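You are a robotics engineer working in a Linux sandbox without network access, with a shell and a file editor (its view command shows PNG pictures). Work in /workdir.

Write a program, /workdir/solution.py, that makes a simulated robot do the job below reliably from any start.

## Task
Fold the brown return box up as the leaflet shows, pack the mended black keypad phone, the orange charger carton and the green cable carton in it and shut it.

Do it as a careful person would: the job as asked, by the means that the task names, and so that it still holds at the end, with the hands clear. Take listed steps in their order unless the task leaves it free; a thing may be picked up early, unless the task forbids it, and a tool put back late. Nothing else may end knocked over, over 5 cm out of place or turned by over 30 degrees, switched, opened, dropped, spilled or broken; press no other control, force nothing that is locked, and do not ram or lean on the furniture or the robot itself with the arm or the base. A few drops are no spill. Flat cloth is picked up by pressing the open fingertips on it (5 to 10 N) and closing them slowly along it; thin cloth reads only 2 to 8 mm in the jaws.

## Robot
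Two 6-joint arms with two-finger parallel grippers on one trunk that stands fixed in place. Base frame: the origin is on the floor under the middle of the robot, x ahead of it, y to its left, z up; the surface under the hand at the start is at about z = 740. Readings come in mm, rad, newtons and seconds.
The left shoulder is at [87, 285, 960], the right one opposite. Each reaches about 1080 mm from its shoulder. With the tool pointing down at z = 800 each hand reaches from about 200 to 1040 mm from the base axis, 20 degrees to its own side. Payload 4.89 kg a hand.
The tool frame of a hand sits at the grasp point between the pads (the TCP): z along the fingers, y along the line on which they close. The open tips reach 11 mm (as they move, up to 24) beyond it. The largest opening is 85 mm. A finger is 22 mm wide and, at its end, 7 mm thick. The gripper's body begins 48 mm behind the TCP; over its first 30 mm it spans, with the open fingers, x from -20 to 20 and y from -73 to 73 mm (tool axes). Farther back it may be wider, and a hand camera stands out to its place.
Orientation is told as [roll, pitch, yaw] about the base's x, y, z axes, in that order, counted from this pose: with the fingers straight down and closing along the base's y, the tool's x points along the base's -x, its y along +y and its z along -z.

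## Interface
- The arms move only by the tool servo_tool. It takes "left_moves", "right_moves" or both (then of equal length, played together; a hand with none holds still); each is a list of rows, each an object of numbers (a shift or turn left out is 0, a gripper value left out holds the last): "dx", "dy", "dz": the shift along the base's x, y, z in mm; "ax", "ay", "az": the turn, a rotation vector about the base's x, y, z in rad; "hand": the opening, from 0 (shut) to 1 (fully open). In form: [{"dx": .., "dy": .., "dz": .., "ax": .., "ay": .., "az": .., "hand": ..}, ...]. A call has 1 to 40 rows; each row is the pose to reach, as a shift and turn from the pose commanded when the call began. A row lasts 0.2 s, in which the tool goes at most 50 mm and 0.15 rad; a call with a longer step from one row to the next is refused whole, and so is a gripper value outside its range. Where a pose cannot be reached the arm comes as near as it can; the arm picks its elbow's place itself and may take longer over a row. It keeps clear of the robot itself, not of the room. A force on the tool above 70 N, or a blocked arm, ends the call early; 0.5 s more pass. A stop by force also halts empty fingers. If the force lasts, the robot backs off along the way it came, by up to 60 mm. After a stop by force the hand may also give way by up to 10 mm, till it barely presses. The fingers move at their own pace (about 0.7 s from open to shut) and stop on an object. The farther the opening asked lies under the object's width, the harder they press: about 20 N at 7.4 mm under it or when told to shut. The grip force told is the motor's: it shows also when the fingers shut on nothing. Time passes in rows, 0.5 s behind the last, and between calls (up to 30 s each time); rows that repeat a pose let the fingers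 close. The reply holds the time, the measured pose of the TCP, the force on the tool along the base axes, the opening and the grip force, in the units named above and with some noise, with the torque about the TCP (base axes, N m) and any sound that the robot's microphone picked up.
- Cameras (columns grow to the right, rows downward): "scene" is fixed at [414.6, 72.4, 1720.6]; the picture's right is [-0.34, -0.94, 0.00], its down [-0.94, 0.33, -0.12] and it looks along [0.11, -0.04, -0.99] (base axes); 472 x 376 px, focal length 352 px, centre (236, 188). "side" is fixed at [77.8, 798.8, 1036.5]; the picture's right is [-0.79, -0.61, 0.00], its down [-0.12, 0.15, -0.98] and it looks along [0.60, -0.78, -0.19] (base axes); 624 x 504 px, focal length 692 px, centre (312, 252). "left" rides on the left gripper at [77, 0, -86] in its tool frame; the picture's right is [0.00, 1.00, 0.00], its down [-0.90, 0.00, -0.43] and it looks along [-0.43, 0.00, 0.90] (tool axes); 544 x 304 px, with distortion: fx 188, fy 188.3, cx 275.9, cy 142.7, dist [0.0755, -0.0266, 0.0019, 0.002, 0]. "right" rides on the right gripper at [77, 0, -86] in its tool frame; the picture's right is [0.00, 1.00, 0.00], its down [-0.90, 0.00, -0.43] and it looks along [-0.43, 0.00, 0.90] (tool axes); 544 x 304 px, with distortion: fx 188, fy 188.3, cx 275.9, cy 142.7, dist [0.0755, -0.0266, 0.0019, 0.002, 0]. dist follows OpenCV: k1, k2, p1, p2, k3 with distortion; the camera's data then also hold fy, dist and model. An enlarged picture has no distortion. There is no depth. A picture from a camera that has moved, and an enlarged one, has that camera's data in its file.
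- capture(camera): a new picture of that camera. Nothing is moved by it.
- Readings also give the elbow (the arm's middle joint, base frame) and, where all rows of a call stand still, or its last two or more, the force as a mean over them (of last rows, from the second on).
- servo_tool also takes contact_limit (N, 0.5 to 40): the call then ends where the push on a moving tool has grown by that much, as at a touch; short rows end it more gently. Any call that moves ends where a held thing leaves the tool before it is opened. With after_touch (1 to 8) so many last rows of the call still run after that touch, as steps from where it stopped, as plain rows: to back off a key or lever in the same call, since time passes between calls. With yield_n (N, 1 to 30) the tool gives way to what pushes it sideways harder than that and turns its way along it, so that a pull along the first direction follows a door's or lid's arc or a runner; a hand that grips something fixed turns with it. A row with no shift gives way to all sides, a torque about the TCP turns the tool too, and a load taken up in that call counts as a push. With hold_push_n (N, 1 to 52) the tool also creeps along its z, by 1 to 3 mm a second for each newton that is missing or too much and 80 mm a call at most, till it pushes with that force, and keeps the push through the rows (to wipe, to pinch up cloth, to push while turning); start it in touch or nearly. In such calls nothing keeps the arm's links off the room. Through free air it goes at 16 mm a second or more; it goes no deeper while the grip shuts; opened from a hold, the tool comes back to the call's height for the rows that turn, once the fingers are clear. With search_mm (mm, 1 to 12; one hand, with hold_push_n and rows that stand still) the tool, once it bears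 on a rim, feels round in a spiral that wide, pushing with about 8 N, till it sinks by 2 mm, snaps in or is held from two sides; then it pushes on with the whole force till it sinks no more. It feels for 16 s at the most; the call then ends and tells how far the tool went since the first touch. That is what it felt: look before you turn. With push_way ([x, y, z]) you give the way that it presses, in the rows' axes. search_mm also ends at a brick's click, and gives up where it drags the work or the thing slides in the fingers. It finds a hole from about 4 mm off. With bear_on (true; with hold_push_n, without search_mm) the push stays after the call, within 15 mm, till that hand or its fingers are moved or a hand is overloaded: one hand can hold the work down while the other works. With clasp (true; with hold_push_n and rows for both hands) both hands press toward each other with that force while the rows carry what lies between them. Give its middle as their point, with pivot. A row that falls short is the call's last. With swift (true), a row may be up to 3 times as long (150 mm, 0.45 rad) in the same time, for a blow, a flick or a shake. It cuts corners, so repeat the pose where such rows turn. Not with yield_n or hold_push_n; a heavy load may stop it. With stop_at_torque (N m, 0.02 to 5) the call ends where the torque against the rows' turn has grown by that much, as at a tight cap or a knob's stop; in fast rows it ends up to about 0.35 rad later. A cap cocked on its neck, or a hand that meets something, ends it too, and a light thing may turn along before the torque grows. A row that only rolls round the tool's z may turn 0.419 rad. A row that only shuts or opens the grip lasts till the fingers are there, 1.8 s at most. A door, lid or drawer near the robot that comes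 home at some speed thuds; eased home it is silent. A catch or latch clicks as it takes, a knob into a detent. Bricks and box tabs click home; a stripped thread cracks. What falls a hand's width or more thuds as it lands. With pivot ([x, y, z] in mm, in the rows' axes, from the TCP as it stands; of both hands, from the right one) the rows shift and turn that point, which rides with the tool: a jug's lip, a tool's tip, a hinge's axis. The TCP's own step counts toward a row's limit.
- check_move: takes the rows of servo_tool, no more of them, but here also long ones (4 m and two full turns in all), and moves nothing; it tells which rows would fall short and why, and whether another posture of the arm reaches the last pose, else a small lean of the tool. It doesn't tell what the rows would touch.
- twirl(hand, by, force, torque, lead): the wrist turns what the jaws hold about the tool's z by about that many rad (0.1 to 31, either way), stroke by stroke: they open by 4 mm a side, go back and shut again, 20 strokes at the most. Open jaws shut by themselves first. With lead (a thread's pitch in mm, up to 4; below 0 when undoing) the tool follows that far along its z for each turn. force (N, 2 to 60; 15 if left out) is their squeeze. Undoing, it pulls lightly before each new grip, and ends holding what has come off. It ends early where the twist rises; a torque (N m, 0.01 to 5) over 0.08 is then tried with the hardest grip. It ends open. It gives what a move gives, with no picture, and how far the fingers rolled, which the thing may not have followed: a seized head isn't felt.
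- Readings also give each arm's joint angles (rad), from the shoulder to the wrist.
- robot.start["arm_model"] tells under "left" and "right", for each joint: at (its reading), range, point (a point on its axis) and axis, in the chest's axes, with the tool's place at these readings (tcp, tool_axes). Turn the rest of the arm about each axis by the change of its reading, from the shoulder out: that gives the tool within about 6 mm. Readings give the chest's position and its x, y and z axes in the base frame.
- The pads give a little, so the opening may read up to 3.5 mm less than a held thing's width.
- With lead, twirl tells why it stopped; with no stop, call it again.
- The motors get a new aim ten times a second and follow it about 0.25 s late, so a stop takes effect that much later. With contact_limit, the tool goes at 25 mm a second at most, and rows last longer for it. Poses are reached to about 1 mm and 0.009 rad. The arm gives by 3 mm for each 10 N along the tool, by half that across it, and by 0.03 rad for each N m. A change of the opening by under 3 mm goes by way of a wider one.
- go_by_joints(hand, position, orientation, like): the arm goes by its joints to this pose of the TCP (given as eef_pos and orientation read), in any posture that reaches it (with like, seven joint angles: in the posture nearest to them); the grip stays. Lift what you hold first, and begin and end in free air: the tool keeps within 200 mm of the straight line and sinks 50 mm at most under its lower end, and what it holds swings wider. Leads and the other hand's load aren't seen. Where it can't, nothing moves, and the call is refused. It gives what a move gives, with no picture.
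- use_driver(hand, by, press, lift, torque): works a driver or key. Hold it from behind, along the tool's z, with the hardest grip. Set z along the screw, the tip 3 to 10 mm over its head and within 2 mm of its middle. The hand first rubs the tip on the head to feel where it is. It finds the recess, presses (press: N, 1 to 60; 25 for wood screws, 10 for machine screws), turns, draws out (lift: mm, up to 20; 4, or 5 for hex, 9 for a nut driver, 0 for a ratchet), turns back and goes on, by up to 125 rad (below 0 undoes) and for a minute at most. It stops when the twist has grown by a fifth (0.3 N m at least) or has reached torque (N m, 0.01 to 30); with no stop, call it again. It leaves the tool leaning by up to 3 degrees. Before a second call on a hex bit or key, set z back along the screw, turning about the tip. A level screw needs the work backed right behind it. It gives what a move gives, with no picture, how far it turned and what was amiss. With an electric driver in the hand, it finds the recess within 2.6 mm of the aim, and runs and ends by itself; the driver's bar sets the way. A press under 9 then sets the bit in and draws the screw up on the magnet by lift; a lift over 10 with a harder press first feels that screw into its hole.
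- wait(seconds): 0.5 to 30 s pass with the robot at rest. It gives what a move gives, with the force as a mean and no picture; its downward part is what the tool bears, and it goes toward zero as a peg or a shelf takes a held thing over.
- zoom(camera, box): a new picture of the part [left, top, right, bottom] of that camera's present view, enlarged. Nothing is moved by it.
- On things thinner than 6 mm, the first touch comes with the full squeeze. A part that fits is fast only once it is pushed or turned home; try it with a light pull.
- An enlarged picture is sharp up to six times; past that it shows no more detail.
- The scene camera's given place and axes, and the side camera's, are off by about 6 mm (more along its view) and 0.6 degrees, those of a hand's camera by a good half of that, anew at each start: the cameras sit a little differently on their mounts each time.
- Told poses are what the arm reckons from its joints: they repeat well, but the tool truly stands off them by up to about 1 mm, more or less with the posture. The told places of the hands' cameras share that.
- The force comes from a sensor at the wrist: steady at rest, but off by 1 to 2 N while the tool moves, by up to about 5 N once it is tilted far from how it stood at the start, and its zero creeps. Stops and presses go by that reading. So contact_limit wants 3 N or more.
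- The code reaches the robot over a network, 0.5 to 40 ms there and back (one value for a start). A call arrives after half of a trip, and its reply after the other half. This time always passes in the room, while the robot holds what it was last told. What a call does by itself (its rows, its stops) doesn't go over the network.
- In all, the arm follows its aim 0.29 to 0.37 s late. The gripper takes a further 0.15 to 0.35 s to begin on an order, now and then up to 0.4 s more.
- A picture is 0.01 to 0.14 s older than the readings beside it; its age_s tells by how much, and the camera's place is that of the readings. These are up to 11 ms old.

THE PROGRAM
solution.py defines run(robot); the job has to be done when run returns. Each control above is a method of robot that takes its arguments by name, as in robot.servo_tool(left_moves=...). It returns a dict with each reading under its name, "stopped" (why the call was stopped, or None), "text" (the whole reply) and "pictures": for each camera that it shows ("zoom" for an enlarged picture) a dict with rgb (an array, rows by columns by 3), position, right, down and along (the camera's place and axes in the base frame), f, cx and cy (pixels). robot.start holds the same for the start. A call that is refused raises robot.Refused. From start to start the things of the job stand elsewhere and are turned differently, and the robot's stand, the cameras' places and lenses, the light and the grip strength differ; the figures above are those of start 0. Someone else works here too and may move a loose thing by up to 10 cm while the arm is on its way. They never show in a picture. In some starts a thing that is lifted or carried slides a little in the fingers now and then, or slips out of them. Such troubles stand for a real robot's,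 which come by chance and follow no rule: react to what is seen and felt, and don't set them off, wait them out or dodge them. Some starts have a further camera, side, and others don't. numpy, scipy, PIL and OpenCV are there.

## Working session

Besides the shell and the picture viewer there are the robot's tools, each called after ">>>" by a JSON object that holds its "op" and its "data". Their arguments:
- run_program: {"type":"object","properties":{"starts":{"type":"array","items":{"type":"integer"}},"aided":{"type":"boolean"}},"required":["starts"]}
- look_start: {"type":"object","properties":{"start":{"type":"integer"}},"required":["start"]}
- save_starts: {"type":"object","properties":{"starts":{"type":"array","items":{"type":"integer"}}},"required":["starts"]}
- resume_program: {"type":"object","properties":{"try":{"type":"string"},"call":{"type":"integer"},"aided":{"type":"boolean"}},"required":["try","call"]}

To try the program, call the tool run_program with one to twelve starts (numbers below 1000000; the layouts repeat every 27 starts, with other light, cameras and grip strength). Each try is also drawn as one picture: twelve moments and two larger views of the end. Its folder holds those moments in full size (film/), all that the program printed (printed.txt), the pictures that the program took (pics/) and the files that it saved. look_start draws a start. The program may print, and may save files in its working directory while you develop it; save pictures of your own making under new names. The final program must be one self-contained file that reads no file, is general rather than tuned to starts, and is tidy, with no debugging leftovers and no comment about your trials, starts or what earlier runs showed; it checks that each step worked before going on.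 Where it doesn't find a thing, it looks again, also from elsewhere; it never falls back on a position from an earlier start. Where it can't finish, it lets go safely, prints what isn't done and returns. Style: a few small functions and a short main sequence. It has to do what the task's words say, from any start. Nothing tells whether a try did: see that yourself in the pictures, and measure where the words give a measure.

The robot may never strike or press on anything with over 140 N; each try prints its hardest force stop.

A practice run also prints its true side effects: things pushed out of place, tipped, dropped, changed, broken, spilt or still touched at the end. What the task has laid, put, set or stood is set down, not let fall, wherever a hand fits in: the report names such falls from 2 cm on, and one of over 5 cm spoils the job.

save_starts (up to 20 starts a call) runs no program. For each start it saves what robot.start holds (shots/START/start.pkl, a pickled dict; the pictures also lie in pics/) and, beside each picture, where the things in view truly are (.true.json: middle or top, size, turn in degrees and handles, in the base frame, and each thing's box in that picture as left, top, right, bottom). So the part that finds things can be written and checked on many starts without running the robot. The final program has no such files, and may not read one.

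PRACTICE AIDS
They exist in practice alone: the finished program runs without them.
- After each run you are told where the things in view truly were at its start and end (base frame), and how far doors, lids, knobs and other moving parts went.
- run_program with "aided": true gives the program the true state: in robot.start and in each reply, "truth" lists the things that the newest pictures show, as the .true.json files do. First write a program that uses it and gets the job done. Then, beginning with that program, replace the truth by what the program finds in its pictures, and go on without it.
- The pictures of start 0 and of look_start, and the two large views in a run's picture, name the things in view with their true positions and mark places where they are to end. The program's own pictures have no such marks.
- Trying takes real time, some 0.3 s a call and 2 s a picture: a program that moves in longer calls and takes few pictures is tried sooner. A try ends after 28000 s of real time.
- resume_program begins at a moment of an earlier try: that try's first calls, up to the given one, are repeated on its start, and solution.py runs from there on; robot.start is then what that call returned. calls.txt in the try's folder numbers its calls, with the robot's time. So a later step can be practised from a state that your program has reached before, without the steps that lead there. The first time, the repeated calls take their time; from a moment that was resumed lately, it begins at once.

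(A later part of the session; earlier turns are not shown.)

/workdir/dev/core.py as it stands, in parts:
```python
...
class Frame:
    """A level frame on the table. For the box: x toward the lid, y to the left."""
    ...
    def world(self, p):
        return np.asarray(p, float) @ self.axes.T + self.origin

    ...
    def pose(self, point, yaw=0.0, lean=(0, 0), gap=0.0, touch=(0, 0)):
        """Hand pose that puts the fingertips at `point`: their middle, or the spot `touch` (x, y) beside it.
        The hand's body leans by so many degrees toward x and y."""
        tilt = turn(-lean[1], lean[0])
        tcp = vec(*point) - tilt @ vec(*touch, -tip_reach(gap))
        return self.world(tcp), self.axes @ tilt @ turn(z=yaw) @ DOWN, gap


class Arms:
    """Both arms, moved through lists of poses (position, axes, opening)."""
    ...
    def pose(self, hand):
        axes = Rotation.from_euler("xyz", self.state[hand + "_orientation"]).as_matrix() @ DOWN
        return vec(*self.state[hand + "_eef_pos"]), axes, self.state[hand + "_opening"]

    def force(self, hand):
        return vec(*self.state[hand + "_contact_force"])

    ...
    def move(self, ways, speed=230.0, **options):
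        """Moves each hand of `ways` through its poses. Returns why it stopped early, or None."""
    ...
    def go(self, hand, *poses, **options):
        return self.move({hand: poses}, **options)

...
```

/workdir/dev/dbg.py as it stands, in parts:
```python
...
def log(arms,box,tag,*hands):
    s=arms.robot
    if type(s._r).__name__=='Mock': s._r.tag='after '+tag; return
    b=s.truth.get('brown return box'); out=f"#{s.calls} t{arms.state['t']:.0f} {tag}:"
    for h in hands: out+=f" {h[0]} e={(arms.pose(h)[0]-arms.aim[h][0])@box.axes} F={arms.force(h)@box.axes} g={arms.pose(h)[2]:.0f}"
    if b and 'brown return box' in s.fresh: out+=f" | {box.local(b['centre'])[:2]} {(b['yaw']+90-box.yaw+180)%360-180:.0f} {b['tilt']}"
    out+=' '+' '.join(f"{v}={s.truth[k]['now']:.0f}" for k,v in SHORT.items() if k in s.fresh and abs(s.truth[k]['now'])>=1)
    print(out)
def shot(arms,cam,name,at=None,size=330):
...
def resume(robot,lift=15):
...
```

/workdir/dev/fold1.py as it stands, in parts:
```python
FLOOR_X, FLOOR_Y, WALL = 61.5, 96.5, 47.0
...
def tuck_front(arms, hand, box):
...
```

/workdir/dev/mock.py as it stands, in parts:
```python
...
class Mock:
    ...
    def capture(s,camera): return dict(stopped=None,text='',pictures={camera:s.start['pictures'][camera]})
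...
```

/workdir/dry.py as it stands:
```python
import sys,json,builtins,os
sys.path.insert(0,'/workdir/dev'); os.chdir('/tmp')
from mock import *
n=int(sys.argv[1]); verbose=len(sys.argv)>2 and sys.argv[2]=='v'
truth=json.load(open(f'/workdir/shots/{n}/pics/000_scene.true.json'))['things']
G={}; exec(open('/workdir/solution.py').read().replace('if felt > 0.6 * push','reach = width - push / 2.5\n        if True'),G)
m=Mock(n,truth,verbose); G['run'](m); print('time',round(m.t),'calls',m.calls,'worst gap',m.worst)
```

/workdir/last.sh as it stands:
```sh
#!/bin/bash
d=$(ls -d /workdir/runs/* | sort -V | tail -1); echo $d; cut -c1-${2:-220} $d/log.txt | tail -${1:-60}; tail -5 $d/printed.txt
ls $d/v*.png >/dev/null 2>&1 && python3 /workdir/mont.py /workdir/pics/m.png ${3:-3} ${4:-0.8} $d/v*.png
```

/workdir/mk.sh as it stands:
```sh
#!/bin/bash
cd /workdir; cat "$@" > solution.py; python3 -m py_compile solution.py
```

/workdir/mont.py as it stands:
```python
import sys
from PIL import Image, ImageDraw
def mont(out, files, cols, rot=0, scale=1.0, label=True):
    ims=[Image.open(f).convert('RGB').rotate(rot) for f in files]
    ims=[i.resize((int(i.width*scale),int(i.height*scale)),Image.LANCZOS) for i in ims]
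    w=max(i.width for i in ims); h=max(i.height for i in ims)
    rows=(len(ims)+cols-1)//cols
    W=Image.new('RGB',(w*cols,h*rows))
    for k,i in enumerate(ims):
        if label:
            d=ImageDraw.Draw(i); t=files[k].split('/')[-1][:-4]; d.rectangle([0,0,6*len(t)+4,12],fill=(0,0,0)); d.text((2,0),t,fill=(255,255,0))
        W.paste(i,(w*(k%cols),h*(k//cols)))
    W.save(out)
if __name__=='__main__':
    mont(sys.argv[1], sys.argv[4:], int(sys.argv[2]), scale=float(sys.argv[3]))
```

```bash
cd /workdir && ./last.sh 60 200 3 0.85
```

```text
/workdir/runs/026_start24
#5 t5 squeezed: l e=[0.2 1.2 0.6] F=[-0.2  5.3  0.1] g=0 r e=[ 0.  -1.2  0.5] F=[-0.8 -7.4  4.1] g=0 | [0. 0.] 0 0 
#6 t8 carried: l e=[0.  1.  0.1] F=[-0.4  4.8  0. ] g=0 r e=[ 0.  -1.7 -0.2] F=[-0.1 -5.7  1.8] g=0 | [0. 0.] 0 0 
#7 t10 let go: l e=[ 0.1 -0.4 -0.4] F=[-0.1  0.1 -0.2] g=0 r e=[-0.3 -0.4 -0.1] F=[ 0.4 -0.3 -0.5] g=0 | [0. 0.] 0 0 
#11 t16 hold: l e=[ 0.7 -0.4 10.9] F=[-6.7  1.2 25.5] g=21 | [0. 0.] 0 0 
#16 t21 edge low=-0.3 reach=-3.2 push=8.5: r e=[ 0.3 -3.   0.4] F=[ 0.4 -8.8  1.3] g=0 | [0. 0.] 0 0 
#17 t22 side20: r e=[ 0.1 -3.5 -0.2] F=[ 1.1 -8.8 -1.3] g=0 | [0. 0.] 0 0 RS=17
#18 t24 side80: r e=[ 0.4 -3.   9.6] F=[-3.6 -6.4 22.4] g=0 | [0. 1.] 0 0 RS=78
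#19 t26 side135: r e=[ 0.  -0.8  0.7] F=[ 1.8 -0.6  2.8] g=0 | [0. 1.] 0 0 RS=134
#20 t27 side145: r e=[-0.5 -2.1  2.8] F=[ 0.6 -7.7  7. ] g=0 | [0. 1.] 0 0 RS=140 RFE=-9 RBE=-9
#21 t28 side155: r e=[ 0.  -2.8  5.2] F=[ -1.5 -10.9  12.7] g=0 | [0. 1.] 0 0 RS=146 RFE=-23 RBE=-23
#22 t29 side165: r e=[ 0.  -1.6  5.7] F=[-1.6 -5.8 12.9] g=0 | [0. 1.] 0 0 RS=156 RFE=-58 RBE=-58
#25 t35 side done: r e=[-0.3  0.3 -0.7] F=[-0.1  1.1  0.3] g=0 | [0. 1.] 0 0 RS=91 RFE=-38 RBE=-38
#29 t41 hold: r e=[ 0.2 -0.2 11. ] F=[-6.4 -1.5 27.8] g=21 | [0. 1.] 0 0 RS=91 RFE=-38 RBE=-38
#35 t46 edge low=-0.5 reach=-3.2 push=11.4: l e=[-0.2  3.6  0.7] F=[ 0.4 11.5 -0.4] g=0 | [1. 1.] 0 0 RS=91 RFE=-38 RBE=-38
#36 t48 side20: l e=[-0.2  2.5 -0.6] F=[ 1.7  8.8 -1.8] g=0 | [1. 1.] 0 0 LS=18 RS=91 RFE=-38 RBE=-38
#37 t50 side80: l e=[0.5 3.3 9.4] F=[-6.1  9.3 21.7] g=0 | [1. 0.] 0 0 LS=79 RS=91 RFE=-38 RBE=-38
#38 t51 side135: l e=[-0.1  0.1  0.9] F=[-1.4  3.1  2.8] g=0 | [1. 0.] 0 0 LS=135 RS=91 RFE=-38 RBE=-38
#39 t52 side145: l e=[-0.4  1.8  2.9] F=[-1.2  7.7  6.8] g=0 | [1. 0.] 0 0 LS=140 RS=91 LFE=-10 RFE=-38 LBE=-10 RBE=-38
#40 t53 side155: l e=[-0.3  2.5  5.5] F=[-4.5  9.2 13. ] g=0 | [1. 0.] 0 0 LS=146 RS=91 LFE=-24 RFE=-38 LBE=-24 RBE=-38
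#41 t54 side165: l e=[-0.1  2.3  7.3] F=[-3.3  9.7 16.8] g=0 | [1. 0.] 0 0 LS=153 RS=91 LFE=-48 RFE=-38 LBE=-48 RBE=-38
#44 t61 side done: l e=[ 0.3 -0.5  0.1] F=[-1.1  0.5 -0.7] g=0 | [1. 0.] 0 0 LS=91 RS=91 LFE=-39 RFE=-38 LBE=-39 RBE=-38
#46 t69 ear swept: l e=[ 0.3 -0.   0. ] F=[ 0.2 -0.4 -0.1] g=0 | [1. 1.] 0 0 LS=82 RS=91 LFE=-39 RFE=-38 LBE=171 RBE=-38
#47 t71 ear done: l e=[-0.1  0.2  0.3] F=[-0.5  0.4 -0.9] g=0 | [1. 1.] 0 0 LS=82 RS=91 RFE=-38 LBE=90 RBE=-38
#49 t77 ear swept: l e=[ 0.5 -0.1  0.2] F=[ 0.2 -0.3  0.5] g=0 | [3. 1.] -1 0 LS=80 RS=91 LFE=167 RFE=-38 LBE=90 RBE=-38
#50 t79 ear done: l e=[0.3 0.1 0. ] F=[-1.5  0.7 -1.7] g=0 | [3. 1.] -1 0 LS=78 RS=91 LFE=86 RFE=-38 LBE=90 RBE=-38
#54 t87 hold: l e=[ 1.1  0.2 10.9] F=[-6.9  1.2 25.3] g=21 | [3. 0.] -1 0 LS=78 RS=91 LFE=86 RFE=-38 LBE=90 RBE=-38
#57 t94 ear swept: r e=[-0.6 -0.1  0.5] F=[ 1.   1.2 -0.3] g=0 | [2. 0.] -2 0 LS=78 RS=82 LFE=86 RFE=-38 LBE=90 RBE=171
#58 t97 ear done: r e=[-0.5 -0.  -0.6] F=[1.  1.6 0.4] g=0 | [2. 0.] -2 0 LS=78 RS=82 LFE=86 LBE=90 RBE=87
#60 t102 ear swept: r e=[ 0.2  0.  -0.4] F=[ 0.6  0.9 -0.2] g=0 | [5. 1.] 0 0 LS=78 RS=79 LFE=86 RFE=171 LBE=90 RBE=87
#61 t104 ear done: r e=[-0.   0.4 -0.4] F=[-0.6  1.2  0.4] g=0 | [5. 1.] 0 0 LS=78 RS=77 LFE=86 RFE=87 LBE=90 RBE=87
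   STOP stopped in row 1 (left hand): the held thing left the tool; the commanded pose is now the measured one
#65 t109 hold: l e=[-0.3  0.  10.1] F=[-7.8  1.6 26.4] g=0 | [5. 1.] 0 0 LS=78 RS=77 LFE=86 RFE=87 LBE=90 RBE=87
#70 t114 edge low=-0.3 reach=-2.4 push=1.2: r e=[-0.4 -0.4  0.3] F=[-0.5 -0.5  1. ] g=0 | [5. 1.] 0 0 LS=78 RS=77 LFE=86 RFE=87 LBE=90 RBE=87
#71 t115 edge low=-0.3 reach=-4.3 push=0.6: r e=[-0.4 -0.1  0.4] F=[ 0.1 -0.4 -0.1] g=0 | [5. 1.] 0 0 LS=78 RS=77 LFE=86 RFE=87 LBE=90 RBE=87
#72 t116 edge low=-0.3 reach=-6.5 push=2.8: r e=[-1.2  0.2  0.5] F=[-2.1  0.1  0.1] g=0 | [5. 1.] 0 0 LS=78 RS=77 LFE=86 RFE=87 LBE=90 RBE=87
#73 t117 edge low=-0.3 reach=-7.8 push=5.9: r e=[-2.   0.   0.5] F=[-5.2  0.   0.3] g=0 | [6. 1.] 0 0 LS=78 RS=77 LFE=86 RFE=87 LBE=90 RBE=87
#74 t119 curled: r e=[-1.9  0.1  1.4] F=[-6.1 -1.1  3.5] g=0 | [8. 1.] 0 0 LS=78 RS=77 LFE=86 RFE=87 LBE=90 RBE=87 WT=42 IW=20
#76 t123 released: r e=[-1.   0.   0.4] F=[0.2 2.1 0.1] g=0 | [8. 1.] 0 0 LS=78 RS=77 LFE=86 RFE=87 LBE=90 RBE=87 WT=16 IW=5
#77 t128 front: r e=[-0.8  0.1  2.9] F=[-1.   1.6  4.5] g=0 | [8. 1.] 0 0 LS=79 RS=78 LFE=90 RFE=91 LBE=90 RBE=87 FW=76 WT=63 IW=18
#78 t129 press (-41, 56): r e=[-0.4  0.   3. ] F=[0.3 1.3 5.2] g=0 | [8. 1.] 0 0 LS=84 RS=83 LFE=92 RFE=94 LBE=90 RBE=87 FW=78 WT=74 IW=18
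#80 t130 press (-44, 48): r e=[-0.6 -0.1  3. ] F=[-0.6  2.1  5.4] g=0 | [8. 1.] 0 0 LS=88 RS=88 LFE=92 RFE=94 LBE=90 RBE=87 FW=79 WT=84 IW=17
#81 t131 press (-45, 40): r e=[-1.  -0.1  7.7] F=[-2.4  0.4 16. ] g=0 | [8. 1.] 0 0 LS=90 RS=90 LFE=92 RFE=93 LBE=90 RBE=87 FW=80 WT=91 IW=17
#83 t132 press (-44, 32): r e=[ 0.5 -0.2 14.7] F=[-1.5  0.7 30.8] g=0 | [8. 1.] 0 0 LS=90 RS=91 LFE=92 RFE=94 LBE=90 RBE=87 FW=81 WT=88 IW=24
real 277.6340219974518
```

View /workdir/pics/m.png

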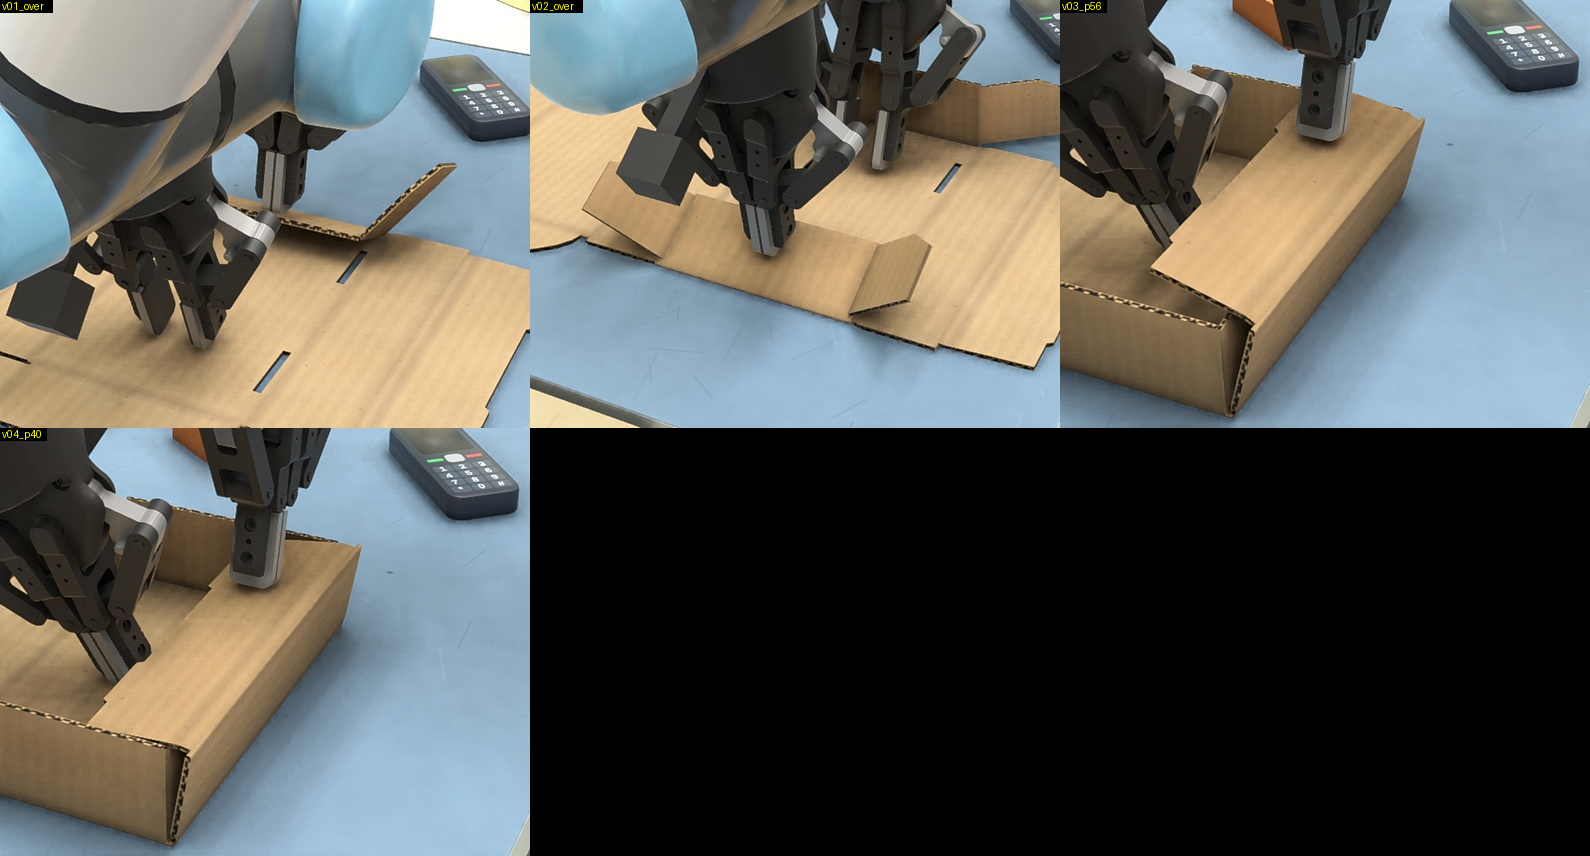

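```bash
cd /workdir
sed -n '/def fold_side/,/side done/p' runs/021_start24/solution.py; grep -n "" runs/026_start24/calls.txt | sed -n '76,84p'; cat runs/020_start24/log.txt | cut -c1-200 | tail -12
```

```text
def fold_side(arms, hand, box):
    s = SIDE[hand]
    crease = Crease(box, (0, s * FLOOR_Y), (0, s), -90 * s)
    r, low = catch_edge(arms, hand, crease, WALL, 8)
    arms.go(hand, *[crease.arc(a, r, 0, low) for a in (0, 5, 10, 15, 20)], speed=40)
    log(arms, box, 'side20', hand)
    rise = [(30, r, 10), (40, r, 17), (50, r - 1, 24), (60, r - 3, 30), (70, 39, 30), (80, 38, 30)]
    arms.go(hand, *[crease.arc(*step, low) for step in rise], speed=40)
    log(arms, box, 'side80', hand)
    arms.go(hand, *[crease.arc(a, 38, lean, 2.5) for a, lean in ((90, 25), (105, 20), (120, 15), (135, 15))], speed=60)
    log(arms, box, 'side135', hand)
    arms.wait(4)
    arms.go(hand, *[crease.arc(a, r, 20, 2.5) for a, r in ((120, 39), (100, 40), (80, 41), (60, 44), (62, 90))], speed=120)
    log(arms, box, 'side done', hand)
76:76 123.0 s servo_tool
77:77 127.8 s servo_tool
78:78 128.8 s servo_tool
79:79 128.9 s zoom
80:80 130.1 s servo_tool
81:81 130.9 s servo_tool
82:82 131.0 s zoom
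83:83 132.0 s servo_tool
#41 t74 edge low=-0.3 push=3.9: r e=[-1.2 -0.1 -0.1] F=[-3.1  0.7 -0.1] g=40 | [-5. 83.] 2 0 LS=33 RS=20 RFE=1
#42 t75 edge low=-0.3 push=3.6: r e=[-1.3 -0.2  0.1] F=[-2.8 -0.9 -0.2] g=40 | [-5. 83.] 2 0 LS=33 RS=20 RFE=1 FW=1
#43 t77 front12: r e=[-1.6 -0.6 -0.5] F=[-3.1 -0.4 -0.6] g=41 | [-5. 83.] 2 0 LS=33 RS=20 RFE=1 FW=8 WT=5 IW=4
#44 t78 front30: r e=[0.1 0.  0.9] F=[-0.4 -0.6  0.1] g=40 | [-5. 83.] 2 0 LS=33 RS=20 RFE=1
#45 t80 front60: r e=[-0.1 -0.1  0.4] F=[-2.  -0.2 -0.2] g=40 | [-5. 83.] 2 0 LS=33 RS=20 RFE=1
#47 t81 front90: r e=[ 0.1 -0.6 -0.1] F=[-1.5 -0.6  0.3] g=40 | [-5. 83.] 2 0 LS=33 RS=20 RFE=1
#49 t84 over45: r e=[-0.1 -0.2  0.5] F=[-1.1 -0.1  0. ] g=40 | [-5. 83.] 2 0 LS=33 RS=20 RFE=1
#51 t85 over90: r e=[0.  0.  0.2] F=[0.2 0.2 0. ] g=40 | [-5. 83.] 2 0 LS=33 RS=20 RFE=1
#53 t87 over150: r e=[-0.1 -0.3  0.2] F=[ 0.9 -0.2  0.6] g=40 | [-5. 83.] 2 0 LS=33 RS=20 RFE=1
#56 t90 pinched: r e=[-0.6  0.1 -0.3] F=[ 0.3 -0.3  0.1] g=0 | [-5. 83.] 2 0 LS=33 RS=20 RFE=1
#57 t92 opened: r e=[-0.8  0.1  0.3] F=[ 0.7 -0.2  0.2] g=26 | [-5. 83.] 2 0 LS=33 RS=20 RFE=1
real 134.89302611351013
```

```bash
cd /workdir && cat > dev/m2.py <<'EOF'
def run(robot):
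    robot,arms,box=resume(robot,0)
    old=Frame((560,68,740),0)
    arms.aim['left']=old.pose((15,-5,-5),-90,(20,15))
    arms.aim['right']=old.pose((-FLOOR_X+37,-42,65),0,(0,-15),touch=(11,0))
    robot.capture(camera='side'); shot(arms,'right',None)
    hand='right'
    at = lambda away, z: box.pose((-FLOOR_X - away, -42, z), 0, (0, -15), touch=(11, 0))
    for spot in [(-33, 56), (-36, 49), (-44, 47), (-50, 45), (-51,38), (-50, 30), (-48, 22)]:
        arms.go(hand, at(*spot), speed=40)
        log(arms, box, f'press {spot}', hand)
        if spot[1] in (45,30,22): shot(arms,'side',f'p{spot[1]}',box.world((-50,0,40)),240)
        if arms.force(hand)[2] > 28: return
    tuck_front(arms,'left',box)
EOF
./mk.sh dev/core.py dev/dbg.py dev/fold1.py dev/m2.py
```

```text
(no output)
```

>>> {"op": "resume_program", "data": {"try": "026_start24", "call": 77, "aided": true}}

```text
start 24: the program ran to its end; ended at 149 s after 25 calls; force stops 0; side effects: return box front is still touched; return box inner is still touched; picture: runs/027_start24/film.png
truly, at the start (base frame, mm): brown return box middle [524.0, 34.0, 741.0], turned -95.0 degrees; mended black keypad phone middle [507.0, -213.0, 748.0], turned -139.0 degrees; brown return box inside top [525.0, 34.0, 743.0], turned -95.0 degrees; orange charger carton middle [645.0, -195.0, 752.0], turned 56.0 degrees; green cable carton middle [777.0, -201.0, 749.0], turned -100.0 degrees; brown return box left side middle [535.0, 153.0, 741.0], turned to 0.0 degrees (shut 90.0, open 0.0); brown return box left back ear middle [619.0, 145.0, 741.0], turned to 0.0 degrees (shut 90.0, open 0.0); brown return box back wall middle [609.0, 26.0, 741.0], turned to -0.0 degrees (shut 90.0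, open 0.0); brown return box left front ear middle [448.0, 161.0, 741.0], turned to -0.0 degrees (shut 90.0, open 0.0); yellow polishing cloth middle [503.0, -472.0, 760.0], its own corners [[578.0, -421.0, 741.0], [560.0, -513.0, 743.0], [438.0, -547.0, 741.0], [525.0, -409.0, 750.0]], 24% lying open; brown return box front wall middle [439.0, 41.0, 741.0], turned to -0.0 degrees (shut 90.0, open 0.0); brown return box left lid wing middle [701.0, 127.0, 741.0], turned to 0.0 degrees (shut 90.0, open 0.0); brown return box wall top middle [412.0, 44.0, 741.0], turned to -0.0 degrees (shut 90.0, open 0.0); brown return box lid middle [688.0, 19.0, 741.0], turned to -0.0 degrees (shut 90.0, open 0.0); brown return box inner wall middle [386.0, 46.0, 741.0], turned to -0.0 degrees (shut 90.0, open 0.0); green bench cloth middle [724.0, -476.0, 765.0], its own corners [[644.0, -461.0, 755.0], [642.0, -536.0, 745.0], [688.0, -518.0, 767.0], [749.0, -366.0, 741.0]], 22% lying open
truly, at the end (base frame, mm): brown return box middle [558.0, 71.0, 797.0], turned -88.0 degrees; mended black keypad phone middle [507.0, -213.0, 748.0], turned -139.0 degrees; brown return box inside top [560.0, 71.0, 798.0], turned -88.0 degrees; orange charger carton middle [645.0, -195.0, 752.0], turned 56.0 degrees; green cable carton middle [777.0, -201.0, 749.0], turned -100.0 degrees; brown return box wall top middle [509.0, 69.0, 856.0], turned to 83.6 degrees (shut 90.0, open 0.0); brown return box inner wall middle [521.0, 70.0, 834.0], turned to 64.0 degrees (shut 90.0, open 0.0); brown return box front wall middle [502.0, 69.0, 833.0], turned to 87.3 degrees (shut 90.0, open 0.0); brown return box left front ear middle [504.0, 136.0, 832.0], turned to 89.5 degrees (shut 90.0, open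 0.0); brown return box right side middle [566.0, -25.0, 819.0], turned to 91.0 degrees (shut 90.0, open 0.0); brown return box left side middle [560.0, 167.0, 821.0], turned to 90.9 degrees (shut 90.0, open 0.0); brown return box right front ear middle [508.0, 2.0, 831.0], turned to 89.5 degrees (shut 90.0, open 0.0); brown return box right back ear middle [623.0, 3.0, 806.0], turned to 86.2 degrees (shut 90.0, open 0.0); brown return box left back ear middle [618.0, 142.0, 807.0], turned to 89.4 degrees (shut 90.0, open 0.0); brown return box back wall middle [641.0, 73.0, 779.0], turned to 0.1 degrees (shut 90.0, open 0.0); brown return box right lid wing middle [725.0, -33.0, 760.0], turned to 0.1 degrees (shut 90.0, open 0.0)
truly, parts that move: brown return box left side turns from 90 (shut) to 0 (open) degrees: 0 at the start, 0 to 159.4 on the way, 90.9 at the end; brown return box left back ear turns from 90 (shut) to 0 (open) degrees: 0 at the start, -73.7 to 170.7 on the way, 89.4 at the end; brown return box back wall turns from 90 (shut) to 0 (open) degrees: -0 at the start, -0.2 to 0.4 on the way, 0.1 at the end; brown return box left front ear turns from 90 (shut) to 0 (open) degrees: -0 at the start, -73.7 to 167.3 on the way, 89.5 at the end; brown return box front wall turns from 90 (shut) to 0 (open) degrees: -0 at the start, -0 to 90.9 on the way, 87.3 at the end; brown return box left lid wing turns from 90 (shut) to 0 (open) degrees: 0 at the start, 0 to 0 on the way, -0 at the end; brown return box wall top turns from 90 (shut) to 0 (open) degrees: -0 at the start, -0 to 98.9 on the way, 83.6 at the end; brown return box lid turns from 90 (shut) to 0 (open) degrees: -0 at the start, -0.1 to 0.2 on the way, 0.2 at the end
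```

```bash
cd /workdir && ./last.sh 60 200 3 0.85
```

```text
/workdir/runs/027_start24
#4 t129 press (-33, 56): r e=[-0.4 -0.7  2.9] F=[ 0.  -1.3  5. ] g=0 | [0. 0.] 0 0 LS=84 RS=84 LFE=92 RFE=94 LBE=90 RBE=87 FW=78 WT=74 IW=18
#5 t130 press (-36, 49): r e=[-0.6 -0.8  3.1] F=[-0.6 -1.2  4.5] g=0 | [0. 0.] 0 0 LS=87 RS=87 LFE=92 RFE=94 LBE=90 RBE=87 FW=79 WT=83 IW=18
#6 t131 press (-44, 47): r e=[-0.7 -0.6  2.7] F=[-0.8  0.1  5.7] g=0 | [0. 0.] 0 0 LS=88 RS=88 LFE=97 RFE=99 LBE=90 RBE=87 FW=89 WT=82 IW=14
#7 t132 press (-50, 45): r e=[-1.4  0.   3.9] F=[-2.9  1.3  6. ] g=0 | [0. 0.] 0 0 LS=88 RS=89 LFE=98 RFE=100 LBE=90 RBE=87 FW=91 WT=82 IW=14
#9 t133 press (-51, 38): r e=[-0.6 -0.1  3.9] F=[-0.7  2.1  6.7] g=0 | [0. 0.] 0 0 LS=91 RS=91 LFE=95 RFE=95 LBE=90 RBE=87 FW=91 WT=93 IW=17
#10 t134 press (-50, 30): r e=[-0.2  0.   5.3] F=[0.9 1.3 9. ] g=0 | [0. 0.] 0 0 LS=91 RS=91 LFE=93 RFE=94 LBE=90 RBE=87 FW=91 WT=99 IW=25
#12 t135 press (-48, 22): r e=[ 0.6 -0.5  4.2] F=[2.5 1.7 6.5] g=0 | [0. 0.] 0 0 LS=91 RS=91 LFE=93 RFE=93 LBE=90 RBE=87 FW=91 WT=99 IW=41
#14 t138 holder gone: r e=[-0.4 -0.5  1.6] F=[1.  1.9 2.5] g=0 | [-13.   0.] -1 0 LS=91 RS=91 LFE=90 RFE=90 LBE=90 RBE=86 FW=89 WT=97 IW=33
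#15 t139 straddled: l e=[-0.9 -1.1 -0.7] F=[-0.9  1.1 -1.1] g=60 r e=[-0.5 -0.6  1.4] F=[0.9 1.5 2.7] g=0 | [-13.   0.] -1 0 LS=91 RS=91 LFE=90 RFE=90 LBE=90 RBE=86 FW=89 WT=97 IW=32
#17 t141 gap35: l e=[-0.4 -0.8 -1.2] F=[-1.   0.6 -1.2] g=35 r e=[-0.8 -0.3  0.4] F=[0.3 1.3 0.3] g=0 | [-6.  2.] 0 0 LS=91 RS=91 LFE=90 RFE=90 LBE=90 RBE=86 FW=88 WT=97 IW=44
#18 t142 gap22: l e=[-1.4 -1.5 -0.6] F=[-1.1  0.4 -0.7] g=22 r e=[-0.6 -0.3  0.6] F=[0.3 1.4 0.2] g=0 | [-4.  1.] 1 0 LS=91 RS=91 LFE=90 RFE=90 LBE=90 RBE=86 FW=89 WT=94 IW=64
#20 t144 pinched: l e=[-0.6 -0.9 -0.1] F=[-1.5  0.6  1.1] g=19 r e=[-0.7 -0.3  0.7] F=[0.2 1.5 0.5] g=0 | [-1.  2.] 1 0 LS=91 RS=91 LFE=90 RFE=90 LBE=90 RBE=86 FW=89 WT=87 IW=76
   STOP stopped in row 2 (left hand): the held thing left the tool; the commanded pose is now the measured one
#24 t149 opened: l e=[0. 0. 0.] F=[-1.1  0.3 -1.8] g=27 | [-10.   2.] 2 12 LS=91 RS=91 LFE=90 RFE=90 LBE=89 RBE=86 FW=87 WT=84 IW=64
```

View /workdir/pics/m.png

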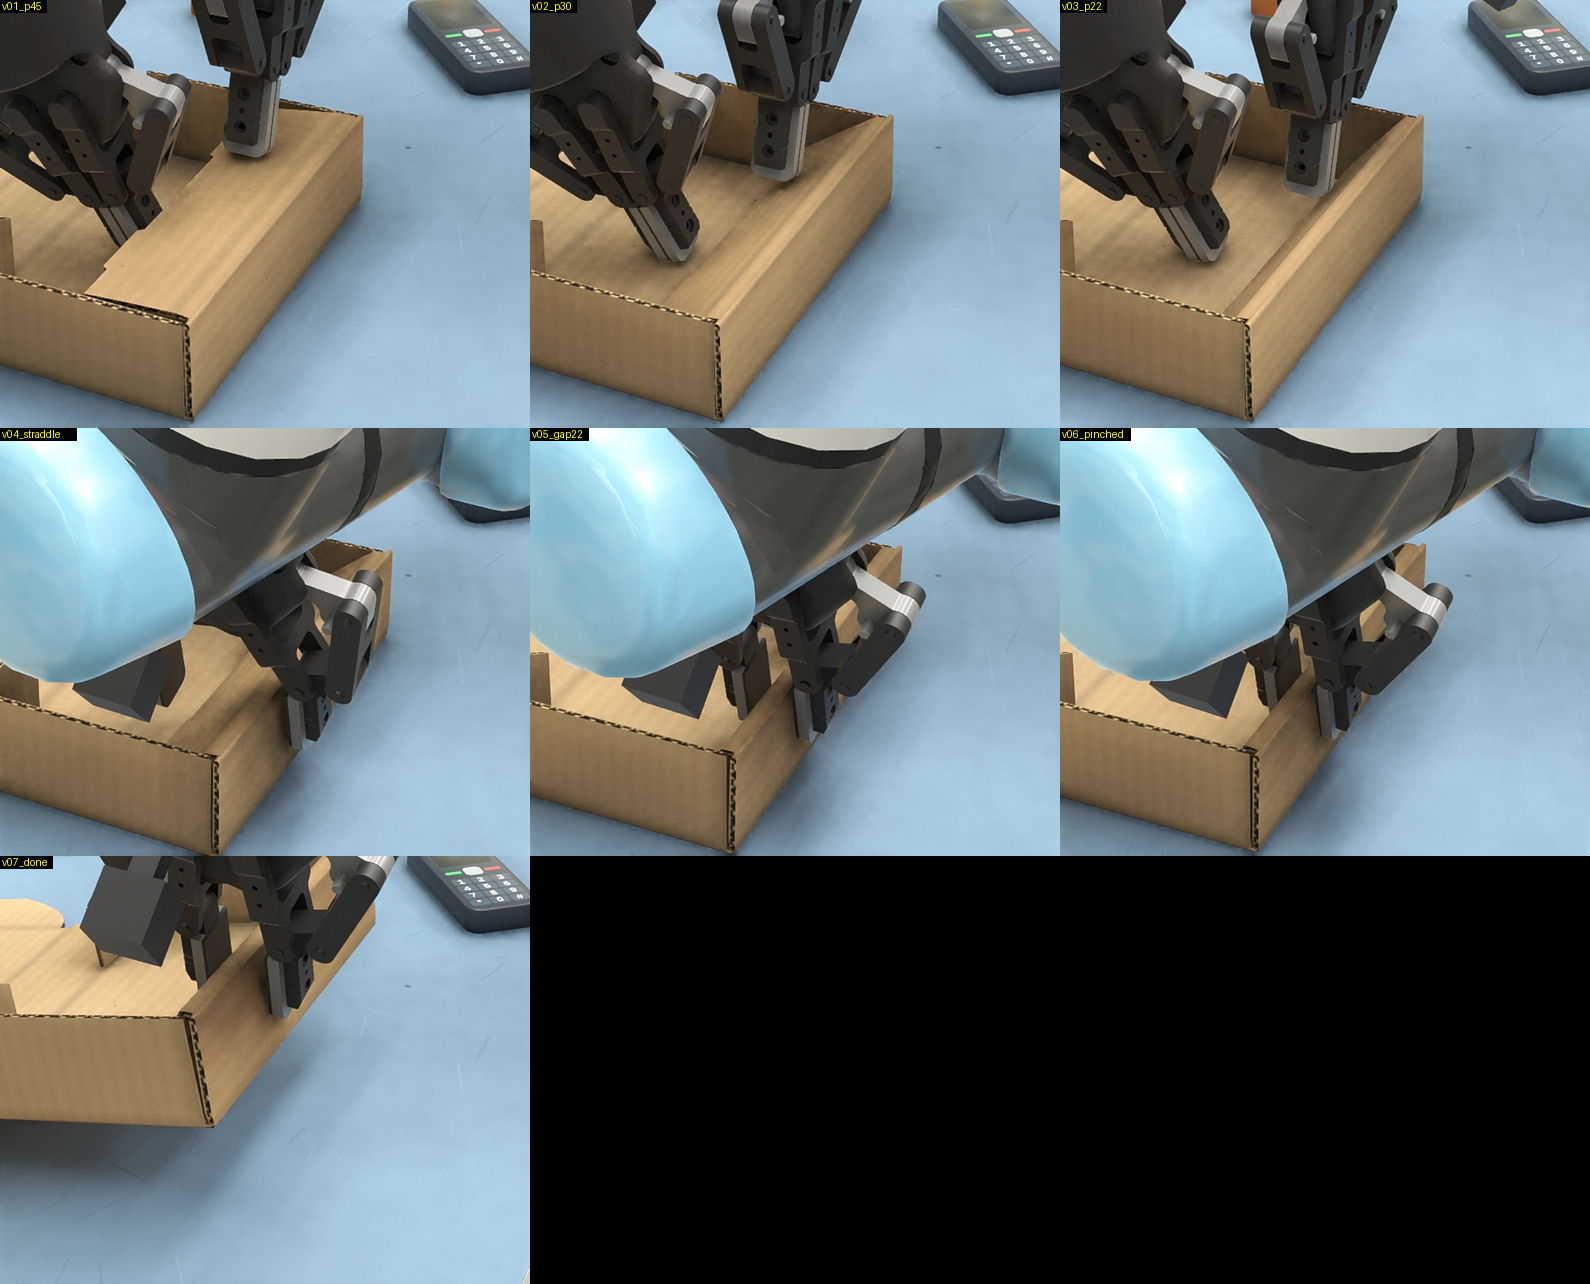

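```bash
cd /workdir
cat > dev/m2.py <<'EOF'
def run(robot):
    robot,arms,box=resume(robot,0)
    old=Frame((560,68,740),0)
    arms.aim['left']=old.pose((15,-5,-5),-90,(20,15))
    arms.aim['right']=old.pose((-FLOOR_X+37,-42,65),0,(0,-15),touch=(11,0))
    if type(robot._r).__name__=='Mock':
        box=Frame((568,69,740),0); ways={h:[p] for h,p in arms.aim.items()}; arms=Arms(robot); arms.move(ways)
    else: robot.capture(camera='side'); shot(arms,'right',None)
    hand='right'
    at = lambda away, z: box.pose((-FLOOR_X - away, -42, z), 0, (0, -15), touch=(11, 0))
    arms.go(hand, *[at(*spot) for spot in [(-33, 56), (-36, 49), (-44, 47), (-50, 45), (-51,38), (-50, 30), (-48, 22)]], speed=40)
    log(arms, box, f'press', hand)
    at = lambda away, z, lean: box.pose((-FLOOR_X - away, -42, z), 0, (lean, -15), touch=(-11, 0))
    for spot in [(-24,17,6),(-19,13,12),(-15,12,15),(-12,12,15),(-9,13,15),(-6,14,15),(-3,14,15),(0,14,15)]:
        arms.go(hand, at(*spot), speed=30)
        log(arms, box, f'home {spot}', hand,'left')
        if spot[0] in (-15,-6,0): shot(arms,'scene',f'p{spot[0]}',box.world((-30,0,40)),300)
        if np.linalg.norm(arms.force(hand)) > 30: break
    arms.go(hand, at(-20,16,10), at(-30,90,0), box.pose((-30,-150,130)), speed=100)
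    log(arms, box, f'released', hand,'left')
    shot(arms,'scene',f'done',box.world((-30,0,40)),300)
    shot(arms,'side',f'done',box.world((-30,0,40)),300)
EOF
./mk.sh dev/core.py dev/dbg.py dev/fold1.py dev/m2.py; python3 dry.py 24 v
```

```text
  1 t=  2.9                        lr n=12 gap=   5 low=  16 lim=1.01 w2=[1.24, 1.34] HANDS
  2 t=  5.4                        r  n=10 gap=  19 low=  48 lim=1.04 w2=[1.24, 1.33]
  3 t=  6.3 after press            r  n= 2 gap=  15 low=  41 lim=1.11 w2=[1.24, 1.29]
  4 t=  7.2 after home (-24, 17, 6) r  n= 2 gap=  11 low=  34 lim=1.17 w2=[1.24, 1.25]
  5 t=  7.9 after home (-19, 13, 12) r  n= 1 gap=  10 low=  32 lim=1.20 w2=[1.24, 1.23] HANDS
  6 t=  8.6 after home (-15, 12, 15) r  n= 1 gap=   9 low=  32 lim=1.19 w2=[1.24, 1.23] HANDS
  7 t=  9.3 after home (-12, 12, 15) r  n= 1 gap=  10 low=  33 lim=1.18 w2=[1.24, 1.23] HANDS
  8 t= 10.0 after home (-9, 13, 15) r  n= 1 gap=  11 low=  34 lim=1.17 w2=[1.24, 1.23]
  9 t= 10.7 after home (-6, 14, 15) r  n= 1 gap=  11 low=  34 lim=1.16 w2=[1.24, 1.23]
 10 t= 11.4 after home (-3, 14, 15) r  n= 1 gap=  12 low=  34 lim=1.15 w2=[1.24, 1.23]
 11 t= 14.1 after home (0, 14, 15) r  n=11 gap=  13 low=  38 lim=1.04 w2=[1.24, 1.57]
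time 14 calls 11 worst gap (np.float64(5.166772961420808), '')
```

>>> {"op": "resume_program", "data": {"try": "026_start24", "call": 77, "aided": true}}

```text
start 24: the program ran to its end; ended at 142 s after 18 calls; force stops 0; side effects: return box is still touched; picture: runs/028_start24/film.png
truly, at the start (base frame, mm): brown return box middle [524.0, 34.0, 741.0], turned -95.0 degrees; mended black keypad phone middle [507.0, -213.0, 748.0], turned -139.0 degrees; brown return box inside top [525.0, 34.0, 743.0], turned -95.0 degrees; orange charger carton middle [645.0, -195.0, 752.0], turned 56.0 degrees; green cable carton middle [777.0, -201.0, 749.0], turned -100.0 degrees; brown return box left side middle [535.0, 153.0, 741.0], turned to 0.0 degrees (shut 90.0, open 0.0); brown return box left back ear middle [619.0, 145.0, 741.0], turned to 0.0 degrees (shut 90.0, open 0.0); brown return box back wall middle [609.0, 26.0, 741.0], turned to -0.0 degrees (shut 90.0, open 0.0); brown return box left front ear middle [448.0, 161.0, 741.0], turned to -0.0 degrees (shut 90.0, open 0.0); yellow polishing cloth middle [503.0, -472.0, 760.0], its own corners [[578.0, -421.0, 741.0], [560.0, -513.0, 743.0], [438.0, -547.0, 741.0], [525.0, -409.0, 750.0]], 24% lying open; brown return box front wall middle [439.0, 41.0, 741.0], turned to -0.0 degrees (shut 90.0, open 0.0); brown return box left lid wing middle [701.0, 127.0, 741.0], turned to 0.0 degrees (shut 90.0, open 0.0); brown return box wall top middle [412.0, 44.0, 741.0], turned to -0.0 degrees (shut 90.0, open 0.0); brown return box lid middle [688.0, 19.0, 741.0], turned to -0.0 degrees (shut 90.0, open 0.0); brown return box inner wall middle [386.0, 46.0, 741.0], turned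 to -0.0 degrees (shut 90.0, open 0.0); green bench cloth middle [724.0, -476.0, 765.0], its own corners [[644.0, -461.0, 755.0], [642.0, -536.0, 745.0], [688.0, -518.0, 767.0], [749.0, -366.0, 741.0]], 22% lying open
truly, at the end (base frame, mm): brown return box middle [563.0, 68.0, 741.0], turned -93.0 degrees; mended black keypad phone middle [507.0, -213.0, 748.0], turned -139.0 degrees; brown return box inside top [565.0, 68.0, 743.0], turned -93.0 degrees; orange charger carton middle [645.0, -195.0, 752.0], turned 56.0 degrees; green cable carton middle [777.0, -201.0, 749.0], turned -100.0 degrees; brown return box back wall middle [649.0, 63.0, 741.0], turned to 0.1 degrees (shut 90.0, open 0.0); brown return box left back ear middle [626.0, 134.0, 764.0], turned to 89.9 degrees (shut 90.0, open 0.0); brown return box right back ear middle [619.0, -5.0, 764.0], turned to 86.7 degrees (shut 90.0, open 0.0); brown return box front wall middle [487.0, 73.0, 760.0], turned to 50.0 degrees (shut 90.0, open 0.0); brown return box inner wall middle [491.0, 72.0, 799.0], turned to 34.0 degrees (shut 90.0, open 0.0); brown return box left side middle [569.0, 164.0, 765.0], turned to 90.9 degrees (shut 90.0, open 0.0); brown return box right side middle [558.0, -28.0, 765.0], turned to 91.0 degrees (shut 90.0, open 0.0); brown return box left front ear middle [508.0, 138.0, 765.0], turned to 87.9 degrees (shut 90.0, open 0.0); brown return box right front ear middle [500.0, 5.0, 765.0], turned to 88.1 degrees (shut 90.0, open 0.0); brown return box wall top middle [473.0, 73.0, 781.0], turned to 56.0 degrees (shut 90.0, open 0.0); brown return box lid middle [728.0, 58.0, 742.0], turned to -0.1 degrees (shut 90.0, open 0.0)
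truly, parts that move: brown return box left side turns from 90 (shut) to 0 (open) degrees: 0 at the start, 0 to 90.9 on the way, 90.9 at the end; brown return box left back ear turns from 90 (shut) to 0 (open) degrees: 0 at the start, 0 to 90 on the way, 89.9 at the end; brown return box back wall turns from 90 (shut) to 0 (open) degrees: -0 at the start, -0 to 0.1 on the way, 0.1 at the end; brown return box left front ear turns from 90 (shut) to 0 (open) degrees: -0 at the start, -0 to 92.6 on the way, 87.9 at the end; brown return box front wall turns from 90 (shut) to 0 (open) degrees: -0 at the start, -0 to 90.6 on the way, 50 at the end; brown return box left lid wing turns from 90 (shut) to 0 (open) degrees: 0 at the start, 0 to 0 on the way, 0 at the end; brown return box wall top turns from 90 (shut) to 0 (open) degrees: -0 at the start, -0 to 98.7 on the way, 56 at the end; brown return box lid turns from 90 (shut) to 0 (open) degrees: -0 at the start, -0.1 to -0 on the way, -0.1 at the end
```

```bash
cd /workdir && ./last.sh 60 200 3 0.85
```

```text
/workdir/runs/028_start24
#4 t131 press: r e=[ 0.8 -0.2  4.2] F=[2.2 1.6 6.5] g=0 | [0. 0.] 0 0 LS=91 RS=91 LFE=93 RFE=93 LBE=90 RBE=87 FW=91 WT=99 IW=41
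#5 t132 home (-24, 17, 6): r e=[ 0.9 -0.6  3.9] F=[3.6 1.6 3.4] g=0 l e=[ 2.9 -0.3 10.2] F=[ 0.3  1.  24.8] g=0 | [0. 0.] 0 0 LS=91 RS=91 LFE=92 RFE=92 LBE=90 RBE=87 FW=91 WT=98 IW=50
#6 t133 home (-19, 13, 12): r e=[2.4 0.1 4.8] F=[7.  1.8 6.4] g=0 l e=[ 2.9 -0.3 10.2] F=[ 0.3  0.9 24.5] g=0 | [0. 0.] 0 0 LS=91 RS=91 LFE=91 RFE=91 LBE=90 RBE=87 FW=90 WT=98 IW=58
#7 t134 home (-15, 12, 15): r e=[ 4.  -0.3  6. ] F=[11.5  2.   7. ] g=0 l e=[ 2.6 -0.3 10.2] F=[-0.9  0.4 25.3] g=0 | [0. 0.] 0 0 LS=91 RS=91 LFE=90 RFE=90 LBE=90 RBE=87 FW=89 WT=98 IW=61
#9 t134 home (-12, 12, 15): r e=[ 5.6 -0.1  6.2] F=[14.9  2.9  6.3] g=0 l e=[ 1.5 -0.5 10.3] F=[-3.   0.1 25.7] g=0 | [-1.  0.] 0 0 LS=91 RS=91 LFE=90 RFE=90 LBE=90 RBE=87 FW=89 WT=97 IW=61
#10 t135 home (-9, 13, 15): r e=[6.  0.1 5. ] F=[17.3  3.8  3.5] g=0 l e=[ 0.1 -0.9 10.2] F=[-6.8 -0.5 26.4] g=0 | [-3. -1.] -1 0 LS=91 RS=91 LFE=90 RFE=90 LBE=90 RBE=87 FW=89 WT=97 IW=61
#11 t136 home (-6, 14, 15): r e=[6.2 0.4 4.3] F=[20.7  4.4  0.3] g=0 l e=[-1.6 -1.3 10. ] F=[-12.   -1.8  27.7] g=0 | [-5. -1.] -2 0 LS=91 RS=91 LFE=90 RFE=90 LBE=90 RBE=87 FW=89 WT=97 IW=62
#13 t137 home (-3, 14, 15): r e=[7.7 0.5 4.4] F=[23.5  5.6  1.4] g=0 l e=[-2.2 -1.6 10. ] F=[-14.1  -2.2  28.9] g=0 | [-6. -1.] -3 0 LS=91 RS=91 LFE=90 RFE=90 LBE=90 RBE=87 FW=89 WT=96 IW=62
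#14 t138 home (0, 14, 15): r e=[8.9 0.6 4.5] F=[25.8  5.7  1.1] g=0 l e=[-3.3 -2.1 10.1] F=[-16.8  -2.8  29.6] g=0 | [-7. -2.] -3 0 LS=91 RS=91 LFE=90 RFE=90 LBE=90 RBE=87 FW=89 WT=96 IW=63
#16 t142 released: r e=[-0.4 -0.2  0.3] F=[ 0.3  0.4 -0.2] g=0 l e=[-0.9 -1.6 10.3] F=[-9.3 -1.8 28. ] g=0 | [-5. -1.] -3 0 LS=91 RS=91 LFE=88 RFE=88 LBE=90 RBE=87 FW=50 WT=56 IW=34
```

View /workdir/pics/m.png

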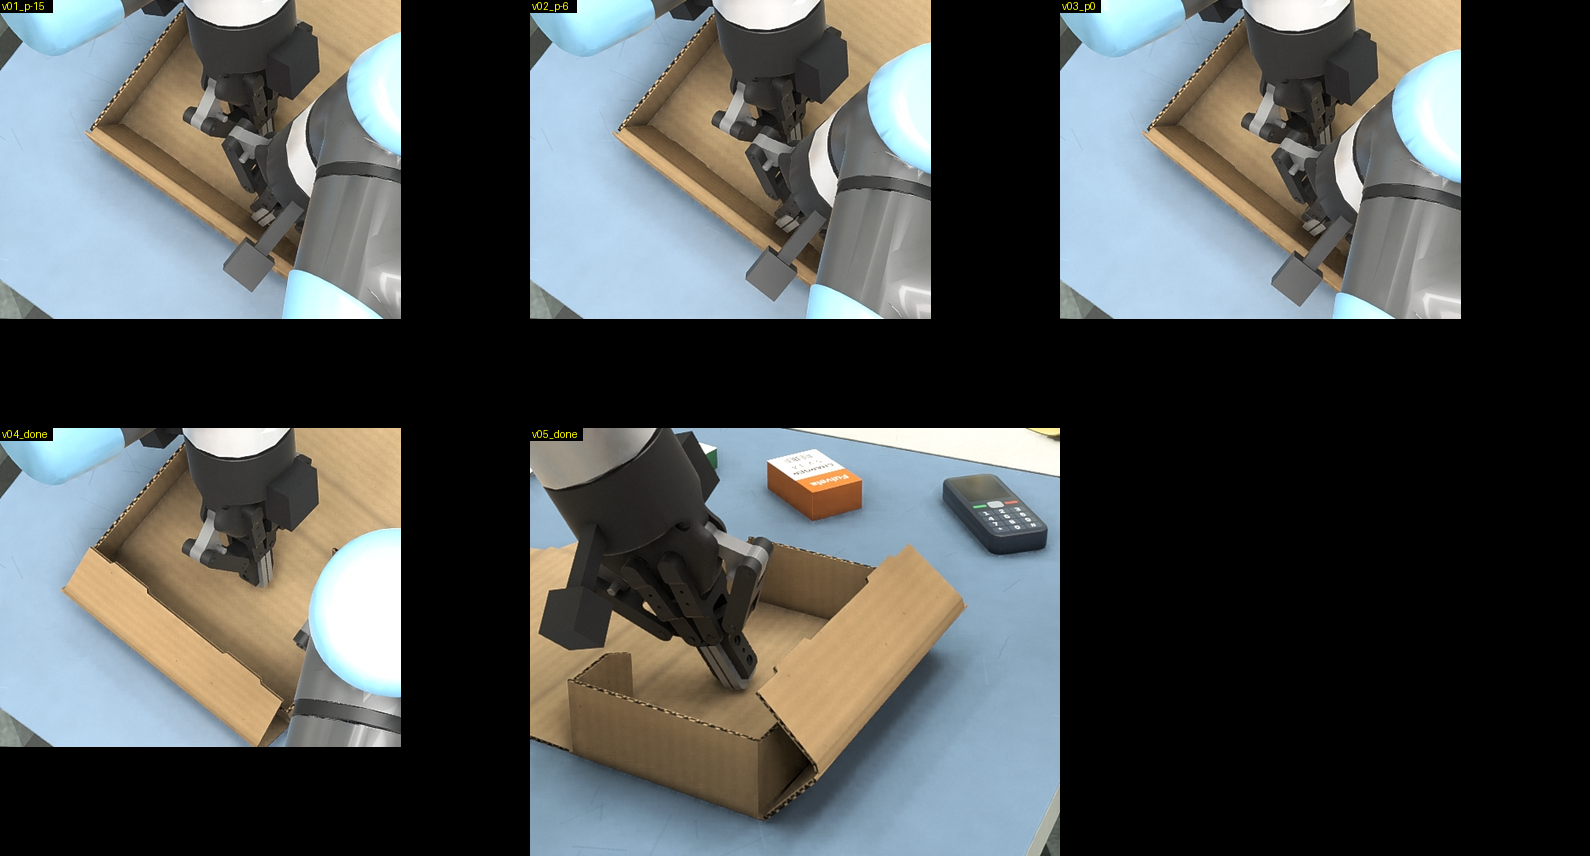

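```bash
cd /workdir && python3 - <<'EOF'
s=open('dev/m2.py').read()
s=s.replace("[(-33, 56), (-36, 49), (-44, 47), (-50, 45), (-51,38), (-50, 30), (-48, 22)]","[(-33, 56), (-36, 49), (-44, 47), (-52, 45), (-56,38), (-56, 28), (-53, 19)]")
s=s.replace("    hand='right'\n","    hand='right'\n    arms.go('left',old.pose((15,-5,-9),-90,(20,15)))\n")
s=s.replace("[(-24,17,6),(-19,13,12),(-15,12,15),(-12,12,15),(-9,13,15),(-6,14,15),(-3,14,15),(0,14,15)]","[(-27,13,6),(-21,9,12),(-18,10,15),(-15,14,15),(-12,17,15),(-9,19,15),(-6,20,15),(-3,20,15),(0,20,15),(0,14,15)]")
s=s.replace("if spot[0] in (-15,-6,0): shot(arms,'scene',f'p{spot[0]}',box.world((-30,0,40)),300)","pass")
s=s.replace("> 30: break","> 36: break")
open('dev/m2.py','w').write(s)
EOF
./mk.sh dev/core.py dev/dbg.py dev/fold1.py dev/m2.py; python3 dry.py 24
```

```text
  1 t=  2.9                        lr n=12 gap=   5 low=  16 lim=1.01 w2=[1.24, 1.34] HANDS
time 17 calls 14 worst gap (np.float64(5.166772961420808), '')
```

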